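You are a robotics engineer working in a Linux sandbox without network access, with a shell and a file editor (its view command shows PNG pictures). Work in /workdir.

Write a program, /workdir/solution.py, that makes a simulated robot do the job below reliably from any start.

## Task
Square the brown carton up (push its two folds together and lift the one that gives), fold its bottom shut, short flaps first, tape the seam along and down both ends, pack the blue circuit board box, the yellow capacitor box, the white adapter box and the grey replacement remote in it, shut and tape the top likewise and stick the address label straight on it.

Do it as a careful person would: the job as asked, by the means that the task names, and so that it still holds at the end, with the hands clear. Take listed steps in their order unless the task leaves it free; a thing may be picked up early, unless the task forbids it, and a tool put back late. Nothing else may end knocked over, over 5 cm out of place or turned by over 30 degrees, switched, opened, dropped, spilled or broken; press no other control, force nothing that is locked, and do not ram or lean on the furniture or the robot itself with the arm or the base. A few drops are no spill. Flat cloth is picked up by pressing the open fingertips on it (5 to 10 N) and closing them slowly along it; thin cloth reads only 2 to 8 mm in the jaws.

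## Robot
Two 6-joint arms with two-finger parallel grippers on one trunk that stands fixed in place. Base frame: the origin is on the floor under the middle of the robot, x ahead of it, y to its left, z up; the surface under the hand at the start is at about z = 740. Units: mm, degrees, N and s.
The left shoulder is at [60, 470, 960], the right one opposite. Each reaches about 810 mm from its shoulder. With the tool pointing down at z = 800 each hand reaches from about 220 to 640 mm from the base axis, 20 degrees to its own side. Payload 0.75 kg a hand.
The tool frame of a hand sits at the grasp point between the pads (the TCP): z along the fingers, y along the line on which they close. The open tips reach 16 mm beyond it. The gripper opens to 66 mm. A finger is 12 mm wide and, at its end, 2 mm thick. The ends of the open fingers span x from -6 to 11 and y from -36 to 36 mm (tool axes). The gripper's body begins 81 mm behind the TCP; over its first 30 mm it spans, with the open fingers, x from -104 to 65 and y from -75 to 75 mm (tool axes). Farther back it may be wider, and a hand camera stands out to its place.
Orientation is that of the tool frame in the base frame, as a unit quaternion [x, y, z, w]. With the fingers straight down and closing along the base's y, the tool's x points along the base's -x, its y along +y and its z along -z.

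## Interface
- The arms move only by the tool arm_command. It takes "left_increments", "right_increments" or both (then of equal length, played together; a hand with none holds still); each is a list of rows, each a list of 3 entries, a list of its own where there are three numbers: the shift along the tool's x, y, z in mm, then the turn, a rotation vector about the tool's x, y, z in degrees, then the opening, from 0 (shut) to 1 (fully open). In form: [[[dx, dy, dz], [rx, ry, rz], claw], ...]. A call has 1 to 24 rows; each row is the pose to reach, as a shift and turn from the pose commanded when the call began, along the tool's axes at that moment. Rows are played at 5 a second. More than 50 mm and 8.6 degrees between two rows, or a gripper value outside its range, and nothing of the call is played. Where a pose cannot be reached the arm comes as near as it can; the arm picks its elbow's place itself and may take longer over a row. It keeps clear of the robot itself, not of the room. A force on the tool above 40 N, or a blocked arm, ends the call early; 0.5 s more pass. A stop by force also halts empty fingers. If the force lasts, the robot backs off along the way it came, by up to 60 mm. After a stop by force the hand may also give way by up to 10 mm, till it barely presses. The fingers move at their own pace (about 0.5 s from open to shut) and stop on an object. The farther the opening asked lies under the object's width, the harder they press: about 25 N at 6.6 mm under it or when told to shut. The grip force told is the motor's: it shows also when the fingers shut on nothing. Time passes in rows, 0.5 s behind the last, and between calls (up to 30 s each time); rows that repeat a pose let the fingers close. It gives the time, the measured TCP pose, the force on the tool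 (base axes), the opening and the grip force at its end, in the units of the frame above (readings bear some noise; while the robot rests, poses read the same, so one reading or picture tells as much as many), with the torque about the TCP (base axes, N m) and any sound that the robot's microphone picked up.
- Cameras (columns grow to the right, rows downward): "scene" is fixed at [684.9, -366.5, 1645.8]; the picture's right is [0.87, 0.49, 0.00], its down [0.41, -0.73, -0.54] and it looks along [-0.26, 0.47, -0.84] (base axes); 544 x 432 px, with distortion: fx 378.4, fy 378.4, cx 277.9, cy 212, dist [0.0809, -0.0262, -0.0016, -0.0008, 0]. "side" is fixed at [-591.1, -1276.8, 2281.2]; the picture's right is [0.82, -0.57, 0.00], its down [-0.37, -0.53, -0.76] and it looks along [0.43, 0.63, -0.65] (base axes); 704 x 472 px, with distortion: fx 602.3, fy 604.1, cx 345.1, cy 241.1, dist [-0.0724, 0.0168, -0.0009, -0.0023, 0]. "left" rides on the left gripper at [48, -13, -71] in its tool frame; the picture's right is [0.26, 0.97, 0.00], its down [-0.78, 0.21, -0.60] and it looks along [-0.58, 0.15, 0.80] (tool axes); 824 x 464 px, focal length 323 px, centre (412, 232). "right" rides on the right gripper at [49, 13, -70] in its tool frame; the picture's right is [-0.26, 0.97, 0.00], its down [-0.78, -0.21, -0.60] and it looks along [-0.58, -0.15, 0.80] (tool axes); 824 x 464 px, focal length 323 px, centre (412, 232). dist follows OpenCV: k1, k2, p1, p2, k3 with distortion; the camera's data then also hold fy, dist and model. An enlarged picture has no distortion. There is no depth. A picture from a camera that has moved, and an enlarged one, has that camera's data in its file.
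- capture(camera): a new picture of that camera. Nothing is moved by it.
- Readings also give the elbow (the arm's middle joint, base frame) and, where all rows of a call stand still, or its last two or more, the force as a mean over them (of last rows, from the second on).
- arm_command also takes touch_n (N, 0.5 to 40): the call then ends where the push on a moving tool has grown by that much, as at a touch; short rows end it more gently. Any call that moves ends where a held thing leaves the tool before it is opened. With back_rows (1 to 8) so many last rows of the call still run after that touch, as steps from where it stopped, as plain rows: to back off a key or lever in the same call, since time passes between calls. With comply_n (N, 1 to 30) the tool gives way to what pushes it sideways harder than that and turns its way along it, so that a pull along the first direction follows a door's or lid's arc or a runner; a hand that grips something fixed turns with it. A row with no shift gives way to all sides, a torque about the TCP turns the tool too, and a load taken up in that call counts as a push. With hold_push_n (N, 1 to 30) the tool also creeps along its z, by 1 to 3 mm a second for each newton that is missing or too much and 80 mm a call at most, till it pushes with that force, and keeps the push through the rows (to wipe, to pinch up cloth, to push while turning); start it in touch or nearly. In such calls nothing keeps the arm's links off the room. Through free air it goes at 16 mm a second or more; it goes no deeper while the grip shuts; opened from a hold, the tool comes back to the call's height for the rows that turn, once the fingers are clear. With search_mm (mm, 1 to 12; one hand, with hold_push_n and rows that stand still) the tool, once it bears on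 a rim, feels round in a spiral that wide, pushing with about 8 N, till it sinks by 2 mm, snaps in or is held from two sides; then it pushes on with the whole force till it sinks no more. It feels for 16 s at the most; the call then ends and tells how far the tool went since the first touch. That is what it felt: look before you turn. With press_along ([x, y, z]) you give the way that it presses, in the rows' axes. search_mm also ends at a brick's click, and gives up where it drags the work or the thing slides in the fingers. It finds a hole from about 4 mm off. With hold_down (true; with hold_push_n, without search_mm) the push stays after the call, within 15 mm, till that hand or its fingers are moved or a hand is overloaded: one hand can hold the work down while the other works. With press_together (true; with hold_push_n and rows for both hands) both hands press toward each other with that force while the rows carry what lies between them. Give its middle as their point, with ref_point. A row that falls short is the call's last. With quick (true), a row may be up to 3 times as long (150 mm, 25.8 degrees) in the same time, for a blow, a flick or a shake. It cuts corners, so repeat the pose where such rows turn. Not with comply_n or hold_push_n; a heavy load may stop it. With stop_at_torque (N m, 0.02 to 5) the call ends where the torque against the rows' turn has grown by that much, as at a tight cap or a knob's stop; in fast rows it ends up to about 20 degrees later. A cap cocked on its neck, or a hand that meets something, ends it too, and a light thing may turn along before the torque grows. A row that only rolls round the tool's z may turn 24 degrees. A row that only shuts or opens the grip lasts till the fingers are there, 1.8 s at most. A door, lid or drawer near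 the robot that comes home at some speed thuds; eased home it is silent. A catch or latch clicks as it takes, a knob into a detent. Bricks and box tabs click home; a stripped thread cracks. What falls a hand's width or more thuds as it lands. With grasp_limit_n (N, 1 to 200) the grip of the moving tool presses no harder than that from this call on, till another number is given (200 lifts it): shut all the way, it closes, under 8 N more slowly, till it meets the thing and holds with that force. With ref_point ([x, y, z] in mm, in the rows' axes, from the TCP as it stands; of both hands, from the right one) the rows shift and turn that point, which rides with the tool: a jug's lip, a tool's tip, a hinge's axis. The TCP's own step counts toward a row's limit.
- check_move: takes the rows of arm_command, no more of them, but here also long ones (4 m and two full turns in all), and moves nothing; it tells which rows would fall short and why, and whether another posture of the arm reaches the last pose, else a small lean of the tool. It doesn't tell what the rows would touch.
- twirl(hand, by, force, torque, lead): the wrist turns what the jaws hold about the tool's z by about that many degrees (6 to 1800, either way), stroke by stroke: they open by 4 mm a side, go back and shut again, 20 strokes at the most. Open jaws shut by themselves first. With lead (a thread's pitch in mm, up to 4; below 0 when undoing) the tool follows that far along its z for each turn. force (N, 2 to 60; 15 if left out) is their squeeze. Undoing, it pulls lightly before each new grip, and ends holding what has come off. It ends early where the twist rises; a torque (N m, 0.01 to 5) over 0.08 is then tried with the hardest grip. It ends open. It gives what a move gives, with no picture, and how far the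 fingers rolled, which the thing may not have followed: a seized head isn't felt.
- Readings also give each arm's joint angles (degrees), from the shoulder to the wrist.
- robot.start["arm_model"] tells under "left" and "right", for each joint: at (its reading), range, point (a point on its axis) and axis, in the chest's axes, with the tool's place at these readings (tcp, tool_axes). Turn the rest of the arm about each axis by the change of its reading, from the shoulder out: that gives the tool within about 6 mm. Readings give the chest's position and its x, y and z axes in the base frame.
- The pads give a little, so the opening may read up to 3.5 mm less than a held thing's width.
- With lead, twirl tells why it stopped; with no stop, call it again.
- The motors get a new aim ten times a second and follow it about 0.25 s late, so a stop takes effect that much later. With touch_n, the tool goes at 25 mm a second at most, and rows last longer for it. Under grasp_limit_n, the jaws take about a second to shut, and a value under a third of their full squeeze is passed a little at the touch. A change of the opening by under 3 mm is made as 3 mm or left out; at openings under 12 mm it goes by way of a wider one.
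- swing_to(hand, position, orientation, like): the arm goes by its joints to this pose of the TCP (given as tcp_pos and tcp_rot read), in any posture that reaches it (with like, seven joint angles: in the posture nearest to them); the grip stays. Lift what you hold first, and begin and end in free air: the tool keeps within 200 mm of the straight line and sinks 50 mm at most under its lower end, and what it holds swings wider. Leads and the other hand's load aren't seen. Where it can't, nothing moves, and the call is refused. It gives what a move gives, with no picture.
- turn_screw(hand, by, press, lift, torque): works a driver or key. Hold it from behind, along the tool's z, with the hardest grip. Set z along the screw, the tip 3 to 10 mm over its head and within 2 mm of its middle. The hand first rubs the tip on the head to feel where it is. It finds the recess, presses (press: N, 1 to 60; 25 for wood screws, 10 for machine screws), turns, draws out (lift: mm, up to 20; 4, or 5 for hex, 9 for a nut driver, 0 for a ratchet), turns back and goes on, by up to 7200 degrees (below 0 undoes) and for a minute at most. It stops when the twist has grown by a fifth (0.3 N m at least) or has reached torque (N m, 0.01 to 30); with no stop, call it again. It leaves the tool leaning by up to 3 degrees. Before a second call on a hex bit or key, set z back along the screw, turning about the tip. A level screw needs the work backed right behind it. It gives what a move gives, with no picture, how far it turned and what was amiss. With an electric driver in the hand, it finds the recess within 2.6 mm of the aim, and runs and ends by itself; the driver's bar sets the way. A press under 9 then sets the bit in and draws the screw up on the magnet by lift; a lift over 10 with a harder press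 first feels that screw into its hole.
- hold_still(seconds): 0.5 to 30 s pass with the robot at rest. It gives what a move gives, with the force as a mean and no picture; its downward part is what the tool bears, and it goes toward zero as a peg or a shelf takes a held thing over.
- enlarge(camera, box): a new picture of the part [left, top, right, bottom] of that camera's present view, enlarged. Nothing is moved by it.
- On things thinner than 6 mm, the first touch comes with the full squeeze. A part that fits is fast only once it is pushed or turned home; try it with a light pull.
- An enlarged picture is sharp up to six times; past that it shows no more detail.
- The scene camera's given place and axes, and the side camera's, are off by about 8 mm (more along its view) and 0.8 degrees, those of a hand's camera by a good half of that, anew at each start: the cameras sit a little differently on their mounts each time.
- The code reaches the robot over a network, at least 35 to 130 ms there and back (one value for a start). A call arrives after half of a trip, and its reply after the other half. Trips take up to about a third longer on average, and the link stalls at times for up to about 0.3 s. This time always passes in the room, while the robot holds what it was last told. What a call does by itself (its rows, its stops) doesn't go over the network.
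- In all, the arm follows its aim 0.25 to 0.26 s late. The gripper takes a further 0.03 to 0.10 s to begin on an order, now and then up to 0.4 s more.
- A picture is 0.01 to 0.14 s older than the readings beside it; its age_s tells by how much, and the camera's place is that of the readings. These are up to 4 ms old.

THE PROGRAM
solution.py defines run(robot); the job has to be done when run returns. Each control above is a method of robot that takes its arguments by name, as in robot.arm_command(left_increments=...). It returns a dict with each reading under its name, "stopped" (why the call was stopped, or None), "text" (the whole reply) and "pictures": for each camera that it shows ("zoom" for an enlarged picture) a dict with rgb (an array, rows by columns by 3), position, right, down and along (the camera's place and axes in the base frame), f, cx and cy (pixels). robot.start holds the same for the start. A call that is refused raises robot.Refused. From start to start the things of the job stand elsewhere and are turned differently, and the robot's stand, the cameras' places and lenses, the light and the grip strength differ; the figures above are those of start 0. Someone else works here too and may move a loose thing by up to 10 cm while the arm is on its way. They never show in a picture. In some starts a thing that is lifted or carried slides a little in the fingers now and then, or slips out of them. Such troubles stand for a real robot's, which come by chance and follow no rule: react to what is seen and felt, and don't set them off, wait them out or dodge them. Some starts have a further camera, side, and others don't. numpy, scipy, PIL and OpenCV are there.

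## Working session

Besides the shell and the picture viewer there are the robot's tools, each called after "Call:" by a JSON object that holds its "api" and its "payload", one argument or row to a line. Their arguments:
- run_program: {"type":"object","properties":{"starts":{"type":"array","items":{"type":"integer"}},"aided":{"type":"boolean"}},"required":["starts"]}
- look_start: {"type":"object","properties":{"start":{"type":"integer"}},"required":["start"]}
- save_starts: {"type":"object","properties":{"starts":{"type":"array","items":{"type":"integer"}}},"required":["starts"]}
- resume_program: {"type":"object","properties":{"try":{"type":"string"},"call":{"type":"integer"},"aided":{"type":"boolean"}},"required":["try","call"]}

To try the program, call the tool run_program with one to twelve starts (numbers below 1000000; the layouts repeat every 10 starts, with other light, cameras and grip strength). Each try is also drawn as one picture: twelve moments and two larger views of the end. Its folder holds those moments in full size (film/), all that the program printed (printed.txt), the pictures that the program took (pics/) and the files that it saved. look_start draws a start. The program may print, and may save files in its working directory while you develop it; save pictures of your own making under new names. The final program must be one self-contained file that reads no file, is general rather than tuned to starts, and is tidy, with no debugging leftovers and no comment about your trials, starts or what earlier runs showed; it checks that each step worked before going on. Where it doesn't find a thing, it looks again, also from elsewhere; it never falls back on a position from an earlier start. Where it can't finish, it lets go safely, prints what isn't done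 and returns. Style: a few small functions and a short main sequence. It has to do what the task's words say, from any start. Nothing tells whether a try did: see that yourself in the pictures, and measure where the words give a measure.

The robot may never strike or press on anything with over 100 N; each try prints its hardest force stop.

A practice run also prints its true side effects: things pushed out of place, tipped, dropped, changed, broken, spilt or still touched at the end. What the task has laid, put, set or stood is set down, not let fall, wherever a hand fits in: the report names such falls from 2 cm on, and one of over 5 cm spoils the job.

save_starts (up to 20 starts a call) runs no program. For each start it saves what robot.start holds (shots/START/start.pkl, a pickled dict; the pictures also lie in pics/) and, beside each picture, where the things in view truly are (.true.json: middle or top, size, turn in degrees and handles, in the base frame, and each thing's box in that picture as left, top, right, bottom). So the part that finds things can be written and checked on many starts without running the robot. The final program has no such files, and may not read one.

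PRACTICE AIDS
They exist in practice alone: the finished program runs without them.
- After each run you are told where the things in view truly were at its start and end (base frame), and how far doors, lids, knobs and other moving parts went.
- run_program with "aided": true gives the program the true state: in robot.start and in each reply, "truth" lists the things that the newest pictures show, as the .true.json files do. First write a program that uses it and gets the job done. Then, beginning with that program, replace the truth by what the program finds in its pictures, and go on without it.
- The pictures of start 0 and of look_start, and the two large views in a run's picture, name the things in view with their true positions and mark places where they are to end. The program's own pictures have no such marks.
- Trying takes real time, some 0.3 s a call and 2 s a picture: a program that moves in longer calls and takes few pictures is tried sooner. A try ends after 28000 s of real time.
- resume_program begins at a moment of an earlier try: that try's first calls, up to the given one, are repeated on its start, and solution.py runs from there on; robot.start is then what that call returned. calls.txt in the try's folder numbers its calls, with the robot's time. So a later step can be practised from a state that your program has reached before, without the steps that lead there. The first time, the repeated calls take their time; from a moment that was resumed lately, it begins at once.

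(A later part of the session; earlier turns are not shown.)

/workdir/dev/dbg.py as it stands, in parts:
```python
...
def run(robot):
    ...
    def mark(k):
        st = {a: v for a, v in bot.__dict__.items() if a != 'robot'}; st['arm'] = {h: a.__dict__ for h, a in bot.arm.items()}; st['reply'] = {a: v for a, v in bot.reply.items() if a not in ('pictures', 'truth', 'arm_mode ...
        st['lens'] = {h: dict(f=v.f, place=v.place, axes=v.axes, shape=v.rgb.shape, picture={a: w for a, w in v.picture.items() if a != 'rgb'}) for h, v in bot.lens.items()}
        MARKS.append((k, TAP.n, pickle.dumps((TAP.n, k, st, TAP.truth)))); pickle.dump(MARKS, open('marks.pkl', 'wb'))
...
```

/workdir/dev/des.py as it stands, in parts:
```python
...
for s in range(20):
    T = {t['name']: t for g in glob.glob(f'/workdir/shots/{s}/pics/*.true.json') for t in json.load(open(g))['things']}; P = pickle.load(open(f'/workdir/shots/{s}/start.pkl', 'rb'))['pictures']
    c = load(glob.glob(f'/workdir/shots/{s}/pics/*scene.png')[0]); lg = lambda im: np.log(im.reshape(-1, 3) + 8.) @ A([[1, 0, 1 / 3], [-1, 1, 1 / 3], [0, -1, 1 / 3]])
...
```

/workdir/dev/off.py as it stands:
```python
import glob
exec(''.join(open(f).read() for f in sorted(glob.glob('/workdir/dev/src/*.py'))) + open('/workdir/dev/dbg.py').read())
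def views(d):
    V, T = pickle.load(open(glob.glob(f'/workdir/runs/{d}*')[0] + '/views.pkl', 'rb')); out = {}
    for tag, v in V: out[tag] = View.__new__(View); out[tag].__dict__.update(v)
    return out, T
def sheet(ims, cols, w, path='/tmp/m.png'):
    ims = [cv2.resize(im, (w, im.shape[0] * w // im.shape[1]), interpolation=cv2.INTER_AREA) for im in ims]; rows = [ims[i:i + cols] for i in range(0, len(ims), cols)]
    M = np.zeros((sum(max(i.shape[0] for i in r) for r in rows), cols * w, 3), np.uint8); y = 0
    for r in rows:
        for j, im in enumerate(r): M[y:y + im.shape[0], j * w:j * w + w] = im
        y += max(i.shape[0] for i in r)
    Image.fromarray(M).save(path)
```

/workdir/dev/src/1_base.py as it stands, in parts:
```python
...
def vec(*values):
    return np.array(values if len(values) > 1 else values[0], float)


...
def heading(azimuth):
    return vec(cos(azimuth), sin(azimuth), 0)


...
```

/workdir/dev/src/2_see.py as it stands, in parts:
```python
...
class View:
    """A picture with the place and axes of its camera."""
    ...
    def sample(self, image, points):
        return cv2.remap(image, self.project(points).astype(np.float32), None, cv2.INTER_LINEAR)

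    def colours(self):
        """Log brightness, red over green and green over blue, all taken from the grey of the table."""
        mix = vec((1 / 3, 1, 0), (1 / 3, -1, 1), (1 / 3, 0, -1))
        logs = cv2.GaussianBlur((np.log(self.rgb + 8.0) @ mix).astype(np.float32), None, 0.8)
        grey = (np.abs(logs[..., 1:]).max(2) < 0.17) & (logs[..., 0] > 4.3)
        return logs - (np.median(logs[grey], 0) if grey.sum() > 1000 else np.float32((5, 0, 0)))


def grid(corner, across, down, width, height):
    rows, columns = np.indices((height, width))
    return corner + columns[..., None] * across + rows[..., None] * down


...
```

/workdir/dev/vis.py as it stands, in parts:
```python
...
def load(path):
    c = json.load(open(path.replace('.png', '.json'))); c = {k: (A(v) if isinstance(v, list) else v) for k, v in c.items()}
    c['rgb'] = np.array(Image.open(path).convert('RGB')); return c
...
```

```bash
cd /workdir/dev; python3 -c "
exec(open('off.py').read())
ims=[]
for s in ('4','12','17'):
    V,T=views('055_start'+s)
    print(list(V))
    ims+=[V[k].rgb for k in ('scene all','scene carton','left carton','right gun') if k in V]
sheet(ims,4,480)
print(json.dumps(T)[:2500])
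"
```

```text
['scene all', 'scene items', 'scene right', 'scene carton', 'left carton', 'right carton', 'right gun', 'left blue circuit board box', 'scene blue circuit board box', 'left yellow capacitor box', 'scene yellow capacitor box', 'left white adapter box', 'scene white adapter box', 'left address label', 'scene address label', 'right grey replacement remote', 'scene grey replacement remote', 'right red tape gun', 'scene red tape gun']
['scene all', 'scene items', 'scene right', 'scene carton', 'left carton', 'right carton', 'right gun', 'left blue circuit board box', 'scene blue circuit board box', 'left yellow capacitor box', 'scene yellow capacitor box', 'left white adapter box', 'scene white adapter box', 'left address label', 'scene address label', 'right grey replacement remote', 'scene grey replacement remote', 'right red tape gun', 'scene red tape gun']
['scene all', 'scene items', 'scene right', 'scene carton', 'left carton', 'right carton', 'right gun', 'left blue circuit board box', 'scene blue circuit board box', 'left yellow capacitor box', 'scene yellow capacitor box', 'left white adapter box', 'scene white adapter box', 'left address label', 'scene address label', 'right grey replacement remote', 'scene grey replacement remote', 'right red tape gun', 'scene red tape gun']
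{"brown carton": {"name": "brown carton", "centre": [452.0, 243.0, 742.0], "size": [220.0, 101.0, 4.0], "yaw": -83.0, "tilt": 0, "foot_top_z": [740.0, 743.0]}, "blue circuit board box": {"name": "blue circuit board box", "centre": [336.0, 538.0, 753.0], "size": [125.0, 55.0, 26.0], "yaw": 1.0, "tilt": 0, "foot_top_z": [740.0, 766.0]}, "brown carton inside": {"name": "brown carton inside", "top": [408.0, 238.0, 818.0], "size": [208.0, 138.0], "yaw": -83.0}, "yellow capacitor box": {"name": "yellow capacitor box", "centre": [385.0, 432.0, 755.0], "size": [85.0, 50.0, 30.0], "yaw": 24.0, "tilt": 0, "foot_top_z": [740.0, 770.0]}, "white adapter box": {"name": "white adapter box", "centre": [535.0, 427.0, 757.0], "size": [90.0, 52.0, 34.0], "yaw": -117.0, "tilt": 0, "foot_top_z": [740.0, 774.0]}, "grey replacement remote": {"name": "grey replacement remote", "centre": [392.0, -286.0, 749.0], "size": [150.0, 42.0, 19.0], "yaw": -144.0, "tilt": 0, "foot_top_z": [740.0, 759.0]}, "address label": {"name": "address label", "centre": [645.0, 498.0, 815.0], "size": [76.0, 114.0, 0.0], "yaw": -76.0, "tilt": 0, "foot_top_z": [814.0, 816.0]}, "brown carton back bottom flap": {"name": "brown carton back bottom flap", "centre": [382.0, 84.0, 751.0], "handles": [[357.0, 45.0, 751.0]], "moves": "turns", "axis": [0.12, -0.99, 0.0], "pivot": [420.0, 89.0, 751.0], "now": 0.0, "shut_open": [90.0, 0.0]}, "brown carton right bottom flap": {"name": "brown carton right bottom flap", "centre": [390.0, 50.0, 744.0], "handles": [[358.0, 70.0, 744.0]], "moves": "turns", "axis": [-0.12, 0.99, -0.03], "pivot": [428.0, 54.0, 744.0], "now": -0.0, "shut_open": [90.0, 0.0]}, "brown carton back wall": {"name": "brown carton back wall", "centre": [470.0, 95.0, 751.0], "moves": "turns", "axis": [-0.99, -0.12,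 0.0], "pivot": [483.0, -15.0, 749.0], "now": 178.0, "shut_open": [90.0, 0.0]}, "brown carton right wall": {"name": "brown carton right wall", "centre": [475.0, 60.0, 744.0], "moves": "turns", "axis": [-0.99, -0.12, 0.0], "pivot": [466.0, 134.0, 743.0], "now": 2.0, "shut_open": [90.0, 0.0]}, "red tape gun": {"name": "red tape gun", "centre": [439.0, -129.0, 769.0], "size": [307.0, 125.0, 58.0], "yaw": -5.0, "tilt": 0, "foot_top_z": [740.0, 798.0], "handles": [[344.0, -138.0, 769.0]]}, "brown carton front bottom flap": {"name": "brown carton front bottom flap", "centre": [364.0, 233.0, 742.0], "handles": [[330.0, 265.0, 742.0]], "moves": "turns", "axis": [-0.12, 0.99, 0.0], "pivot": [402.0, 2
```

View /tmp/m.png

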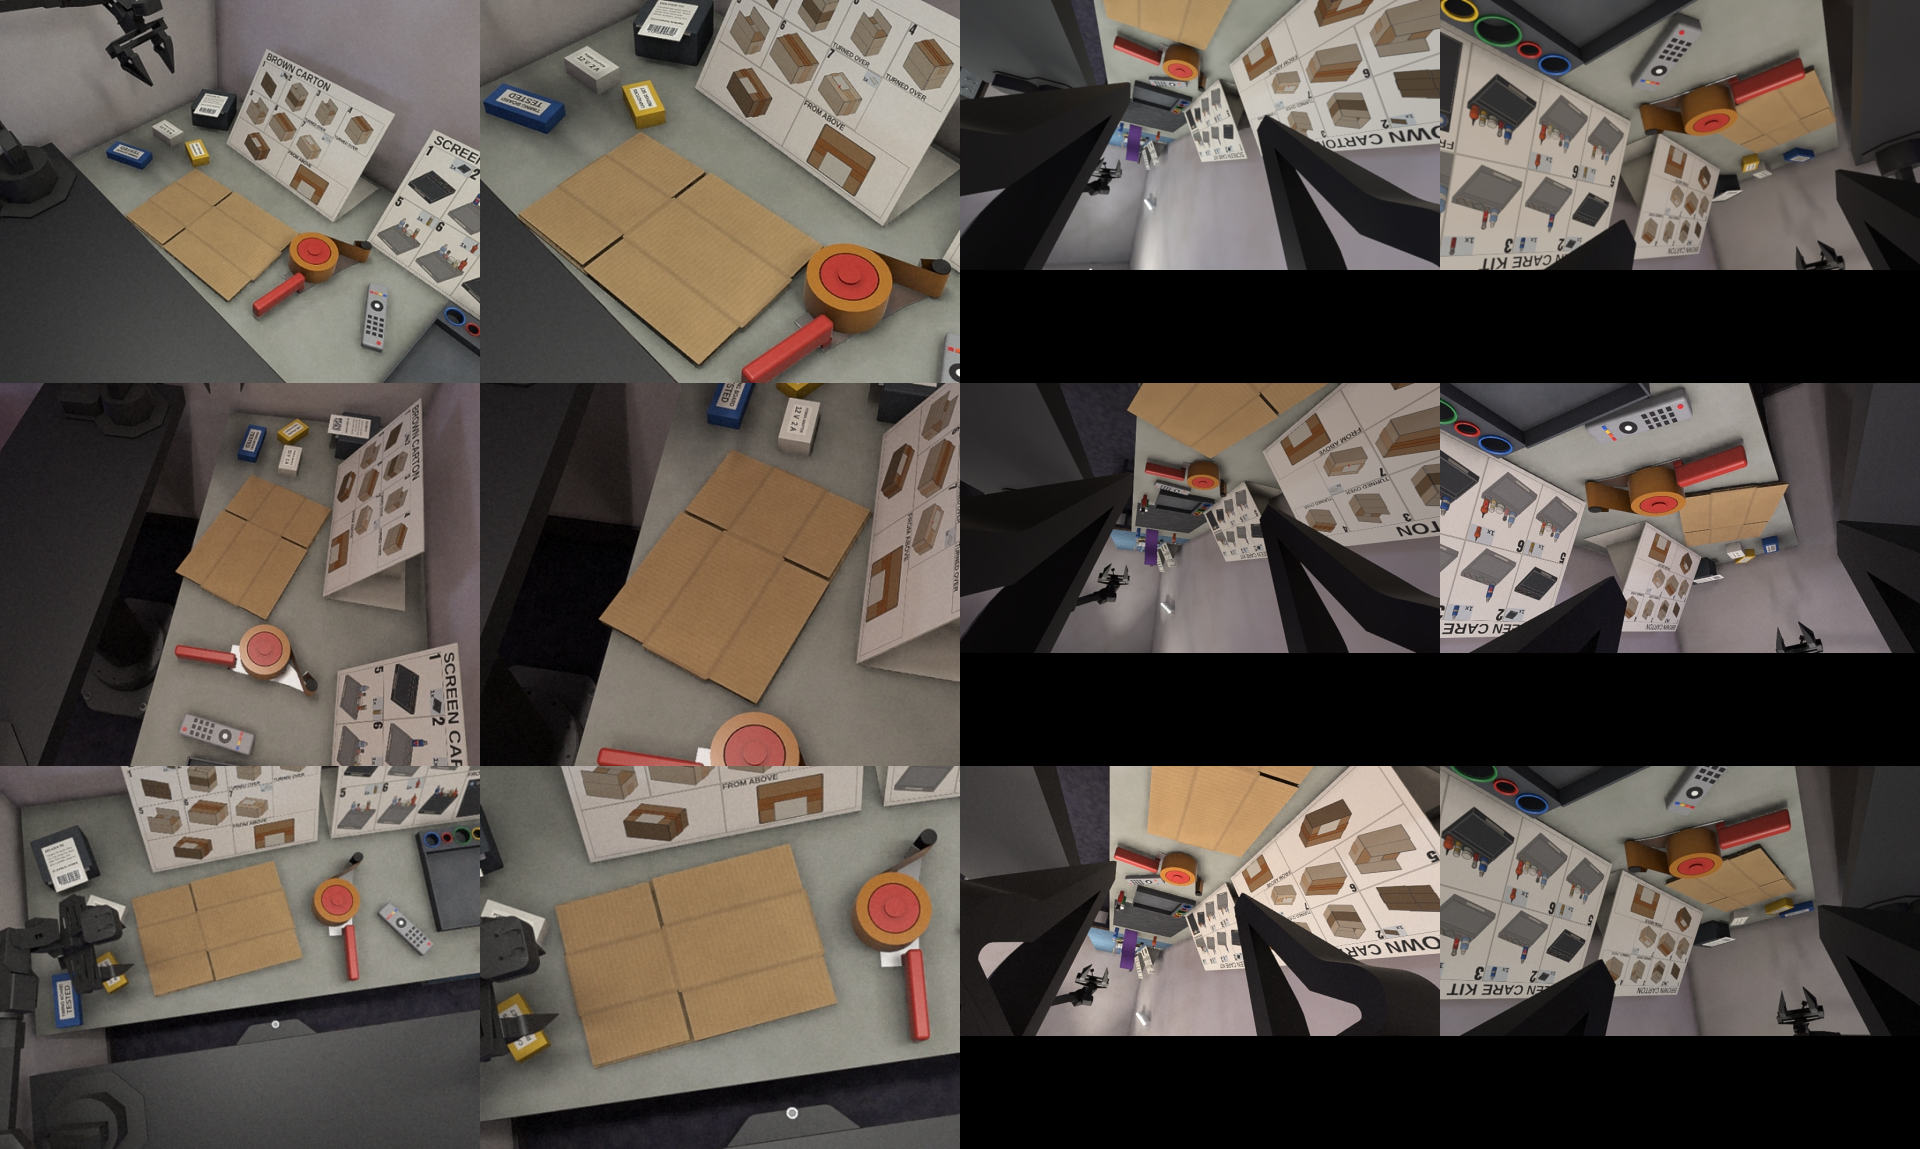

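```bash
cd /workdir/dev; cat > /tmp/t1.py <<'E'
exec(open('off.py').read())
ims=[]
names=['blue circuit board box','yellow capacitor box','white adapter box','grey replacement remote','address label']
for s in ('4','12','17'):
    V,T=views('055_start'+s)
    for cam in ('scene','hand'):
        for n in names:
            t=T[n]; k=[k for k in V if k.endswith(n) and (k.startswith('scene'))==(cam=='scene')][0]; v=V[k]
            a=heading(t['yaw']+90*(n=='address label')); b=np.cross(a,Z); c=vec(t['centre']); c[2]=t['foot_top_z'][1]-(n=='address label')
            g=grid(c-a*90-b*50,a/2,b/2,360,200); im=v.sample(v.rgb,g); ims.append(im)
            C=v.sample(v.colours(),g); L,W=sorted(t['size'][:2])[::-1]
            if cam=='hand' or 1: print(s,cam,n[:6],'rim',(np.median(C[int(100-W+4):int(100-W+9),180-int(L*.7):180+int(L*.7)].reshape(-1,3),0)*100).round(),'mid',(np.median(C[80:120,140:220].reshape(-1,3),0)*100).round(),'out',(np.median(C[:12].reshape(-1,3),0)*100).round())
sheet(ims,5,360)
E
python3 /tmp/t1.py
```

```text
4 scene blue c rim [-51. -42. -53.] mid [13.  2. -1.] out [-63.  -2.  -5.]
4 scene yellow rim [-88.  20.  60.] mid [21.  2. -1.] out [-27.   0.  -0.]
4 scene white  rim [-0.  2. -1.] mid [-35.   3.  -3.] out [ 6.  2. -1.]
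4 scene grey r rim [-26.   0.  -7.] mid [-23.   1.  -7.] out [-102.    2.   -6.]
4 scene addres rim [-76.  -9.  -8.] mid [53. -3.  1.] out [-34.  -3.   0.]
4 hand blue c rim [-19.  -1.  -2.] mid [35.  2. -1.] out [ 0. -0. -0.]
4 hand yellow rim [-24.   0.   1.] mid [38.  1. -1.] out [0. 0. 0.]
4 hand white  rim [-2.  1. -0.] mid [-0. -1.  2.] out [ 0.  1. -0.]
4 hand grey r rim [-5. -0. -6.] mid [-3.  1. -6.] out [ 0. -0.  1.]
4 hand addres rim [-68.  -8.  -8.] mid [58. -4.  0.] out [-77.  -8.  -9.]
12 scene blue c rim [14.  1.  1.] mid [-15.  -0.  -2.] out [-53.  -3.  -2.]
12 scene yellow rim [-29.  -1.   1.] mid [-1.  6. 14.] out [-33.   1.  -1.]
12 scene white  rim [-12.   4.  -1.] mid [13.  2. -1.] out [-49.   1.   1.]
12 scene grey r rim [-55.   1.  -6.] mid [-72.   1.  -4.] out [-50.   0.  -3.]
12 scene addres rim [12. -3. -1.] mid [47. -3.  0.] out [-70.  -6.  -7.]
12 hand blue c rim [24.  0. -0.] mid [ 7. -1. -2.] out [-0. -0.  1.]
12 hand yellow rim [-20.  -4.   2.] mid [ 7.  5. 25.] out [-17.  -4.   0.]
12 hand white  rim [-25.   4.  -2.] mid [13.  2. -1.] out [-7. -0.  1.]
12 hand grey r rim [-5.  0. -6.] mid [-28.   1.  -7.] out [-109.    0.   -5.]
12 hand addres rim [-67.  -8.  -8.] mid [59. -5. -0.] out [-73.  -9.  -9.]
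17 scene blue c rim [-62. -27. -44.] mid [-54.   1.  -3.] out [-76.   1.  -3.]
17 scene yellow rim [-51.  20.  66.] mid [-11.   3.  -2.] out [-76.   1.  -1.]
17 scene white  rim [18.  2. -1.] mid [33.  2. -1.] out [-64.   1.  -1.]
17 scene grey r rim [-54.   0.  -6.] mid [-97.   4.  -5.] out [-15.   0.  -1.]
17 scene addres rim [18.  1. -3.] mid [59.  1. -2.] out [-74.  -0.  -6.]
17 hand blue c rim [-67. -41. -51.] mid [11.  2.  0.] out [-38.  -0.   1.]
17 hand yellow rim [-19.  21.  90.] mid [25.  2. -0.] out [-12.  -0.   0.]
17 hand white  rim [22.  1. -0.] mid [42.  1. -0.] out [-21.   0.   0.]
17 hand grey r rim [ 7.  0. -6.] mid [ 0.  0. -6.] out [0. 0. 1.]
17 hand addres rim [45. -3. -0.] mid [62. -4. -0.] out [-72.  -7.  -9.]
```

View /tmp/m.png

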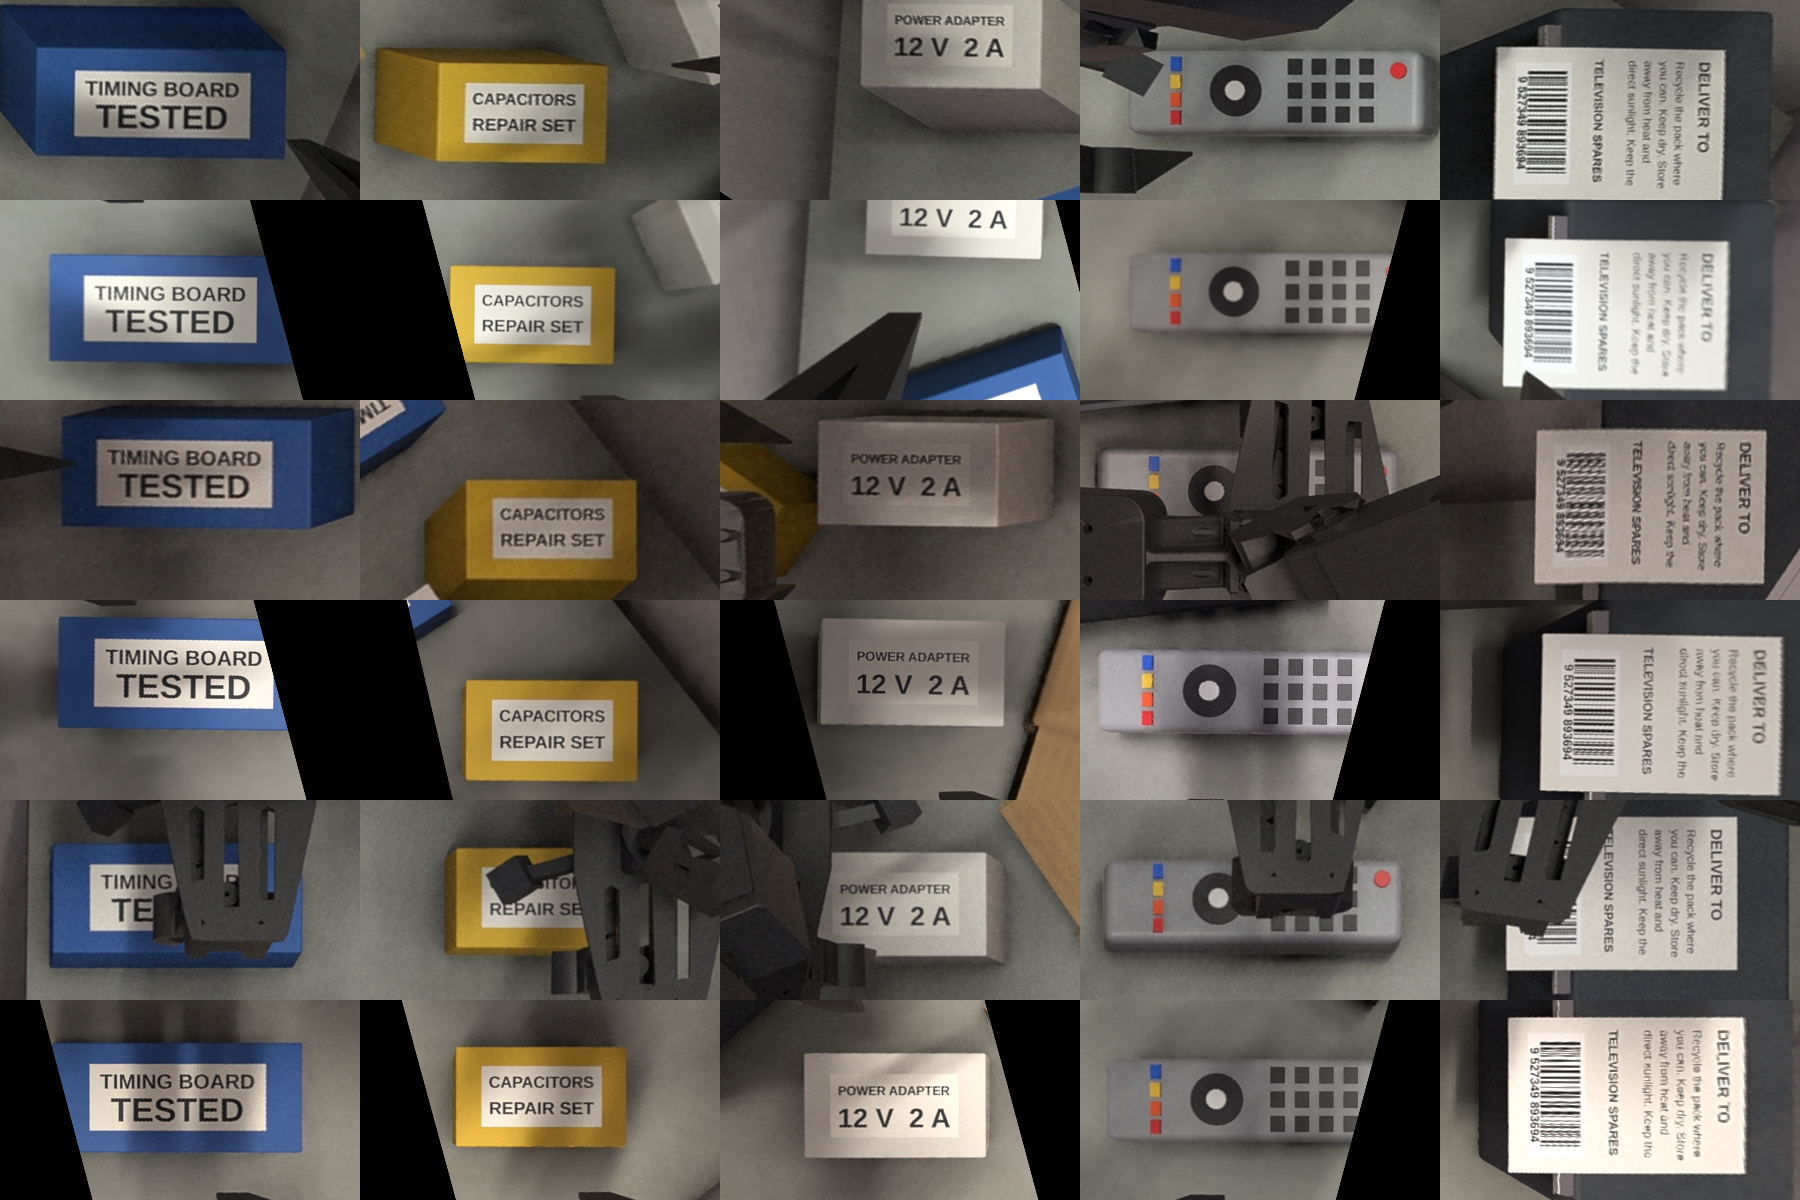

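```bash
cd /workdir/dev; cat vis.py | cut -c1-220; cat > /tmp/t2.py <<'E'
exec(open('off.py').read())
ims=[]
for s in range(10):
    st=pickle.load(open(f'/workdir/shots/{s}/start.pkl','rb')); p=st['pictures']['scene']
    T={}
    for f in glob.glob(f'/workdir/shots/{s}/pics/*.true.json'):
        for t in json.load(open(f))['things']: T[t['name']]=t
    K=np.array([[p['f'],0,p['cx']],[0,p.get('fy',p['f']),p['cy']],[0,0,1]]); v=View(p)
    g=grid(vec(820,720,740),-Y*2,-X*2,640,340)
    uv=cv2.projectPoints((g.reshape(-1,3)-v.place)@v.axes,np.zeros(3),np.zeros(3),K,vec(p.get('dist',[0]*5)))[0].reshape(340,640,2).astype(np.float32)
    im=cv2.remap(p['rgb'],uv,None,cv2.INTER_LINEAR); im=np.clip(im*1.3,0,255).astype(np.uint8)
    px=lambda P:(int((720-P[1])/2),int((820-P[0])/2))
    for y in (600,650): cv2.line(im,px((820,y)),px((140,y)),(0,255,255),1)
    for x in (250,680): cv2.line(im,px((x,720)),px((x,-560)),(0,255,255),1)
    for n,t in T.items():
        if 'box' in n or 'remote' in n:
            a=heading(t['yaw'])*t['size'][0]/2; b=heading(t['yaw']+90)*t['size'][1]/2; c=vec(t['centre'])
            cv2.polylines(im,[np.array([px(c+i*a+j*b) for i,j in((1,1),(1,-1),(-1,-1),(-1,1))])],True,(255,0,255),1)
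    u=heading(155); n=np.cross(u,Z); cv2.polylines(im,[np.array([px(vec(415,-45,0)+i*u*113+j*n*78) for i,j in((1,1),(1,-1),(-1,-1),(-1,1))])],True,(0,255,0),1)
    cv2.putText(im,str(s),(5,20),0,.7,(255,255,0),2); ims.append(im)
sheet(ims,3,640)
E
python3 /tmp/t2.py
```

```text
exec(open('/workdir/dev/lib.py').read())
def load(path):
    c = json.load(open(path.replace('.png', '.json'))); c = {k: (A(v) if isinstance(v, list) else v) for k, v in c.items()}
    c['rgb'] = np.array(Image.open(path).convert('RGB')); return c
def project(c, P):
    d = np.asarray(P, float) - c['position']; z = d @ c['along']; x = d @ c['right'] / z; y = d @ c['down'] / z
    if c.get('dist') is not None:
        k1, k2, p1, p2, k3 = c['dist']; r = x * x + y * y; s = 1 + k1 * r + k2 * r * r + k3 * r**3
        x, y = x * s + 2 * p1 * x * y + p2 * (r + 2 * x * x), y * s + p1 * (r + 2 * y * y) + 2 * p2 * x * y
    return np.stack([c['cx'] + c['f'] * x, c['cy'] + c.get('fy', c['f']) * y], -1)
def ray(c, u, v): return unit(c['along'] + c['right'] * (u - c['cx']) / c['f'] + c['down'] * (v - c['cy']) / c.get('fy', c['f']))
def hit(c, u, v, z): d = ray(c, u, v); return c['position'] + d * (z - c['position'][2]) / d[2]
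def plan(c, x0, x1, y0, y1, z, s=2):
    xs, ys = np.meshgrid(np.arange(x0, x1, 1 / s), np.arange(y1, y0, -1 / s))
    uv = project(c, np.stack([xs, ys, xs * 0 + z], -1)).astype(np.float32)
    return cv2.remap(c['rgb'], uv[..., 0], uv[..., 1], cv2.INTER_LINEAR)
```

View /tmp/m.png

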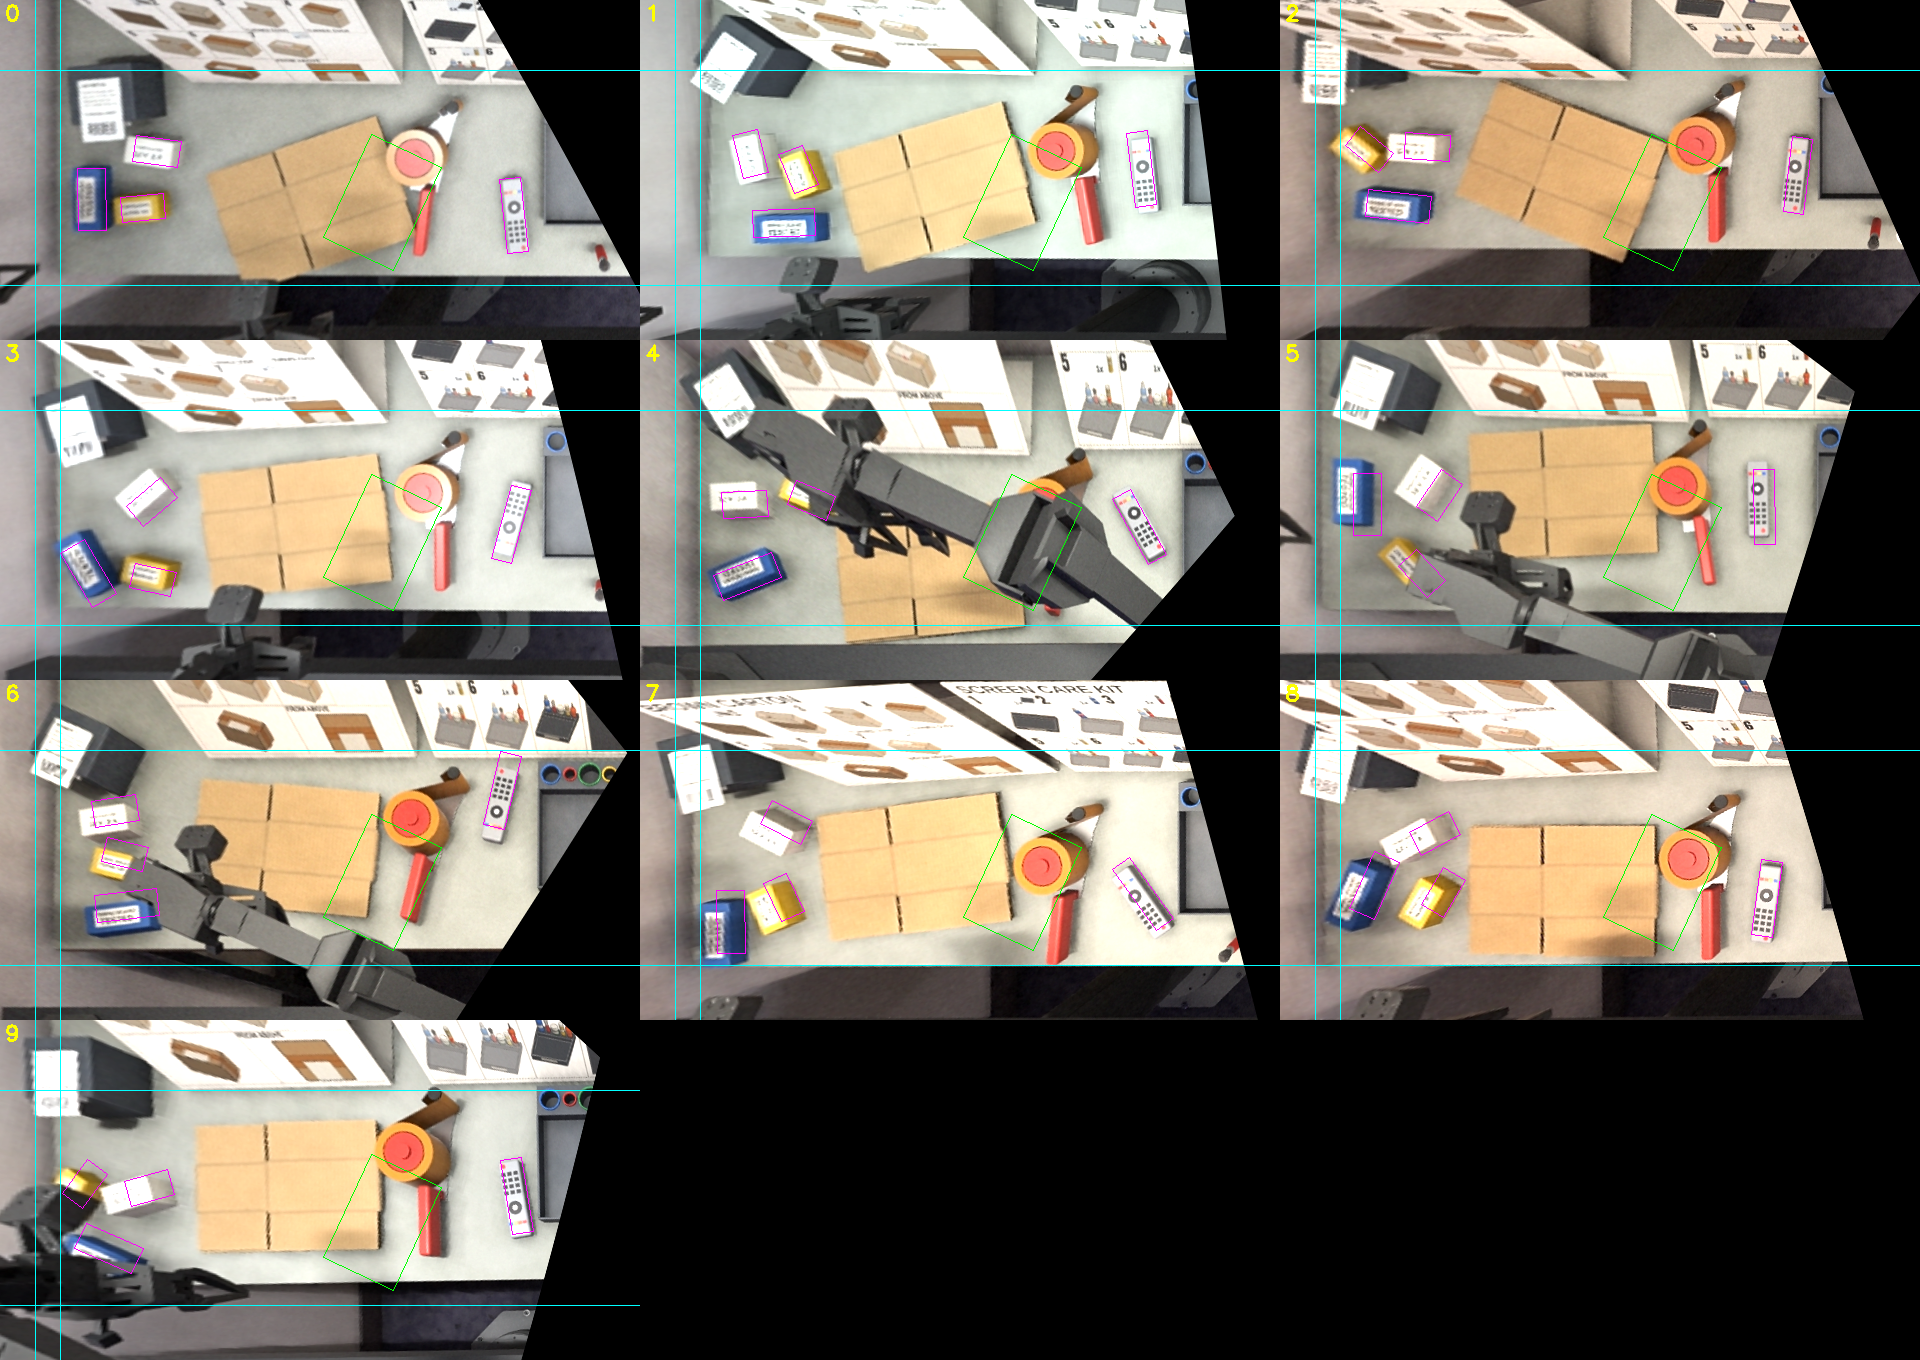

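```bash
cd /workdir/runs/051_start3; ls pics | grep png | tr '\n' ' ' | cut -c1-900; cd /workdir/dev; python3 -c "
exec(open('off.py').read())
F=sorted(glob.glob('/workdir/runs/051_start3/pics/*.png'))
R=[f for f in F if 'right' in f]; L=[f for f in F if 'left' in f]; S=[f for f in F if 'scene' in f]
print(len(R),len(L),len(S))
ims=[np.array(Image.open(f).convert('RGB')) for i in (1,5,11) for f in (R[i],L[i],S[i])]
sheet(ims,3,560)"
```

```text
632_right.png 635_scene.png 645_left.png 646_right.png 647_scene.png 650_left.png 651_right.png 652_scene.png 654_left.png 655_right.png 656_scene.png 658_left.png 659_right.png 660_scene.png 662_left.png 663_right.png 664_scene.png 667_left.png 668_right.png 669_scene.png 670_scene.png 671_zoom.png 672_left.png 673_right.png 674_scene.png 677_left.png 678_right.png 679_scene.png 684_left.png 685_right.png 686_scene.png 687_left.png 688_right.png 689_scene.png 691_left.png 692_right.png 693_scene.png 696_left.png 697_right.png 698_scene.png 701_left.png 702_right.png 703_scene.png 705_left.png 706_right.png 707_scene.png 709_left.png 710_right.png 711_scene.png 713_left.png 714_right.png 715_scene.png 717_left.png 718_right.png 719_scene.png 721_left.png 722_right.png 723_scene.png 726_scene.png 727_zoom.png 728_side.png 729_zoom.png 735_scene.png 739_left.png 740_scene.png 741_zoom.png 
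19 19 23
```

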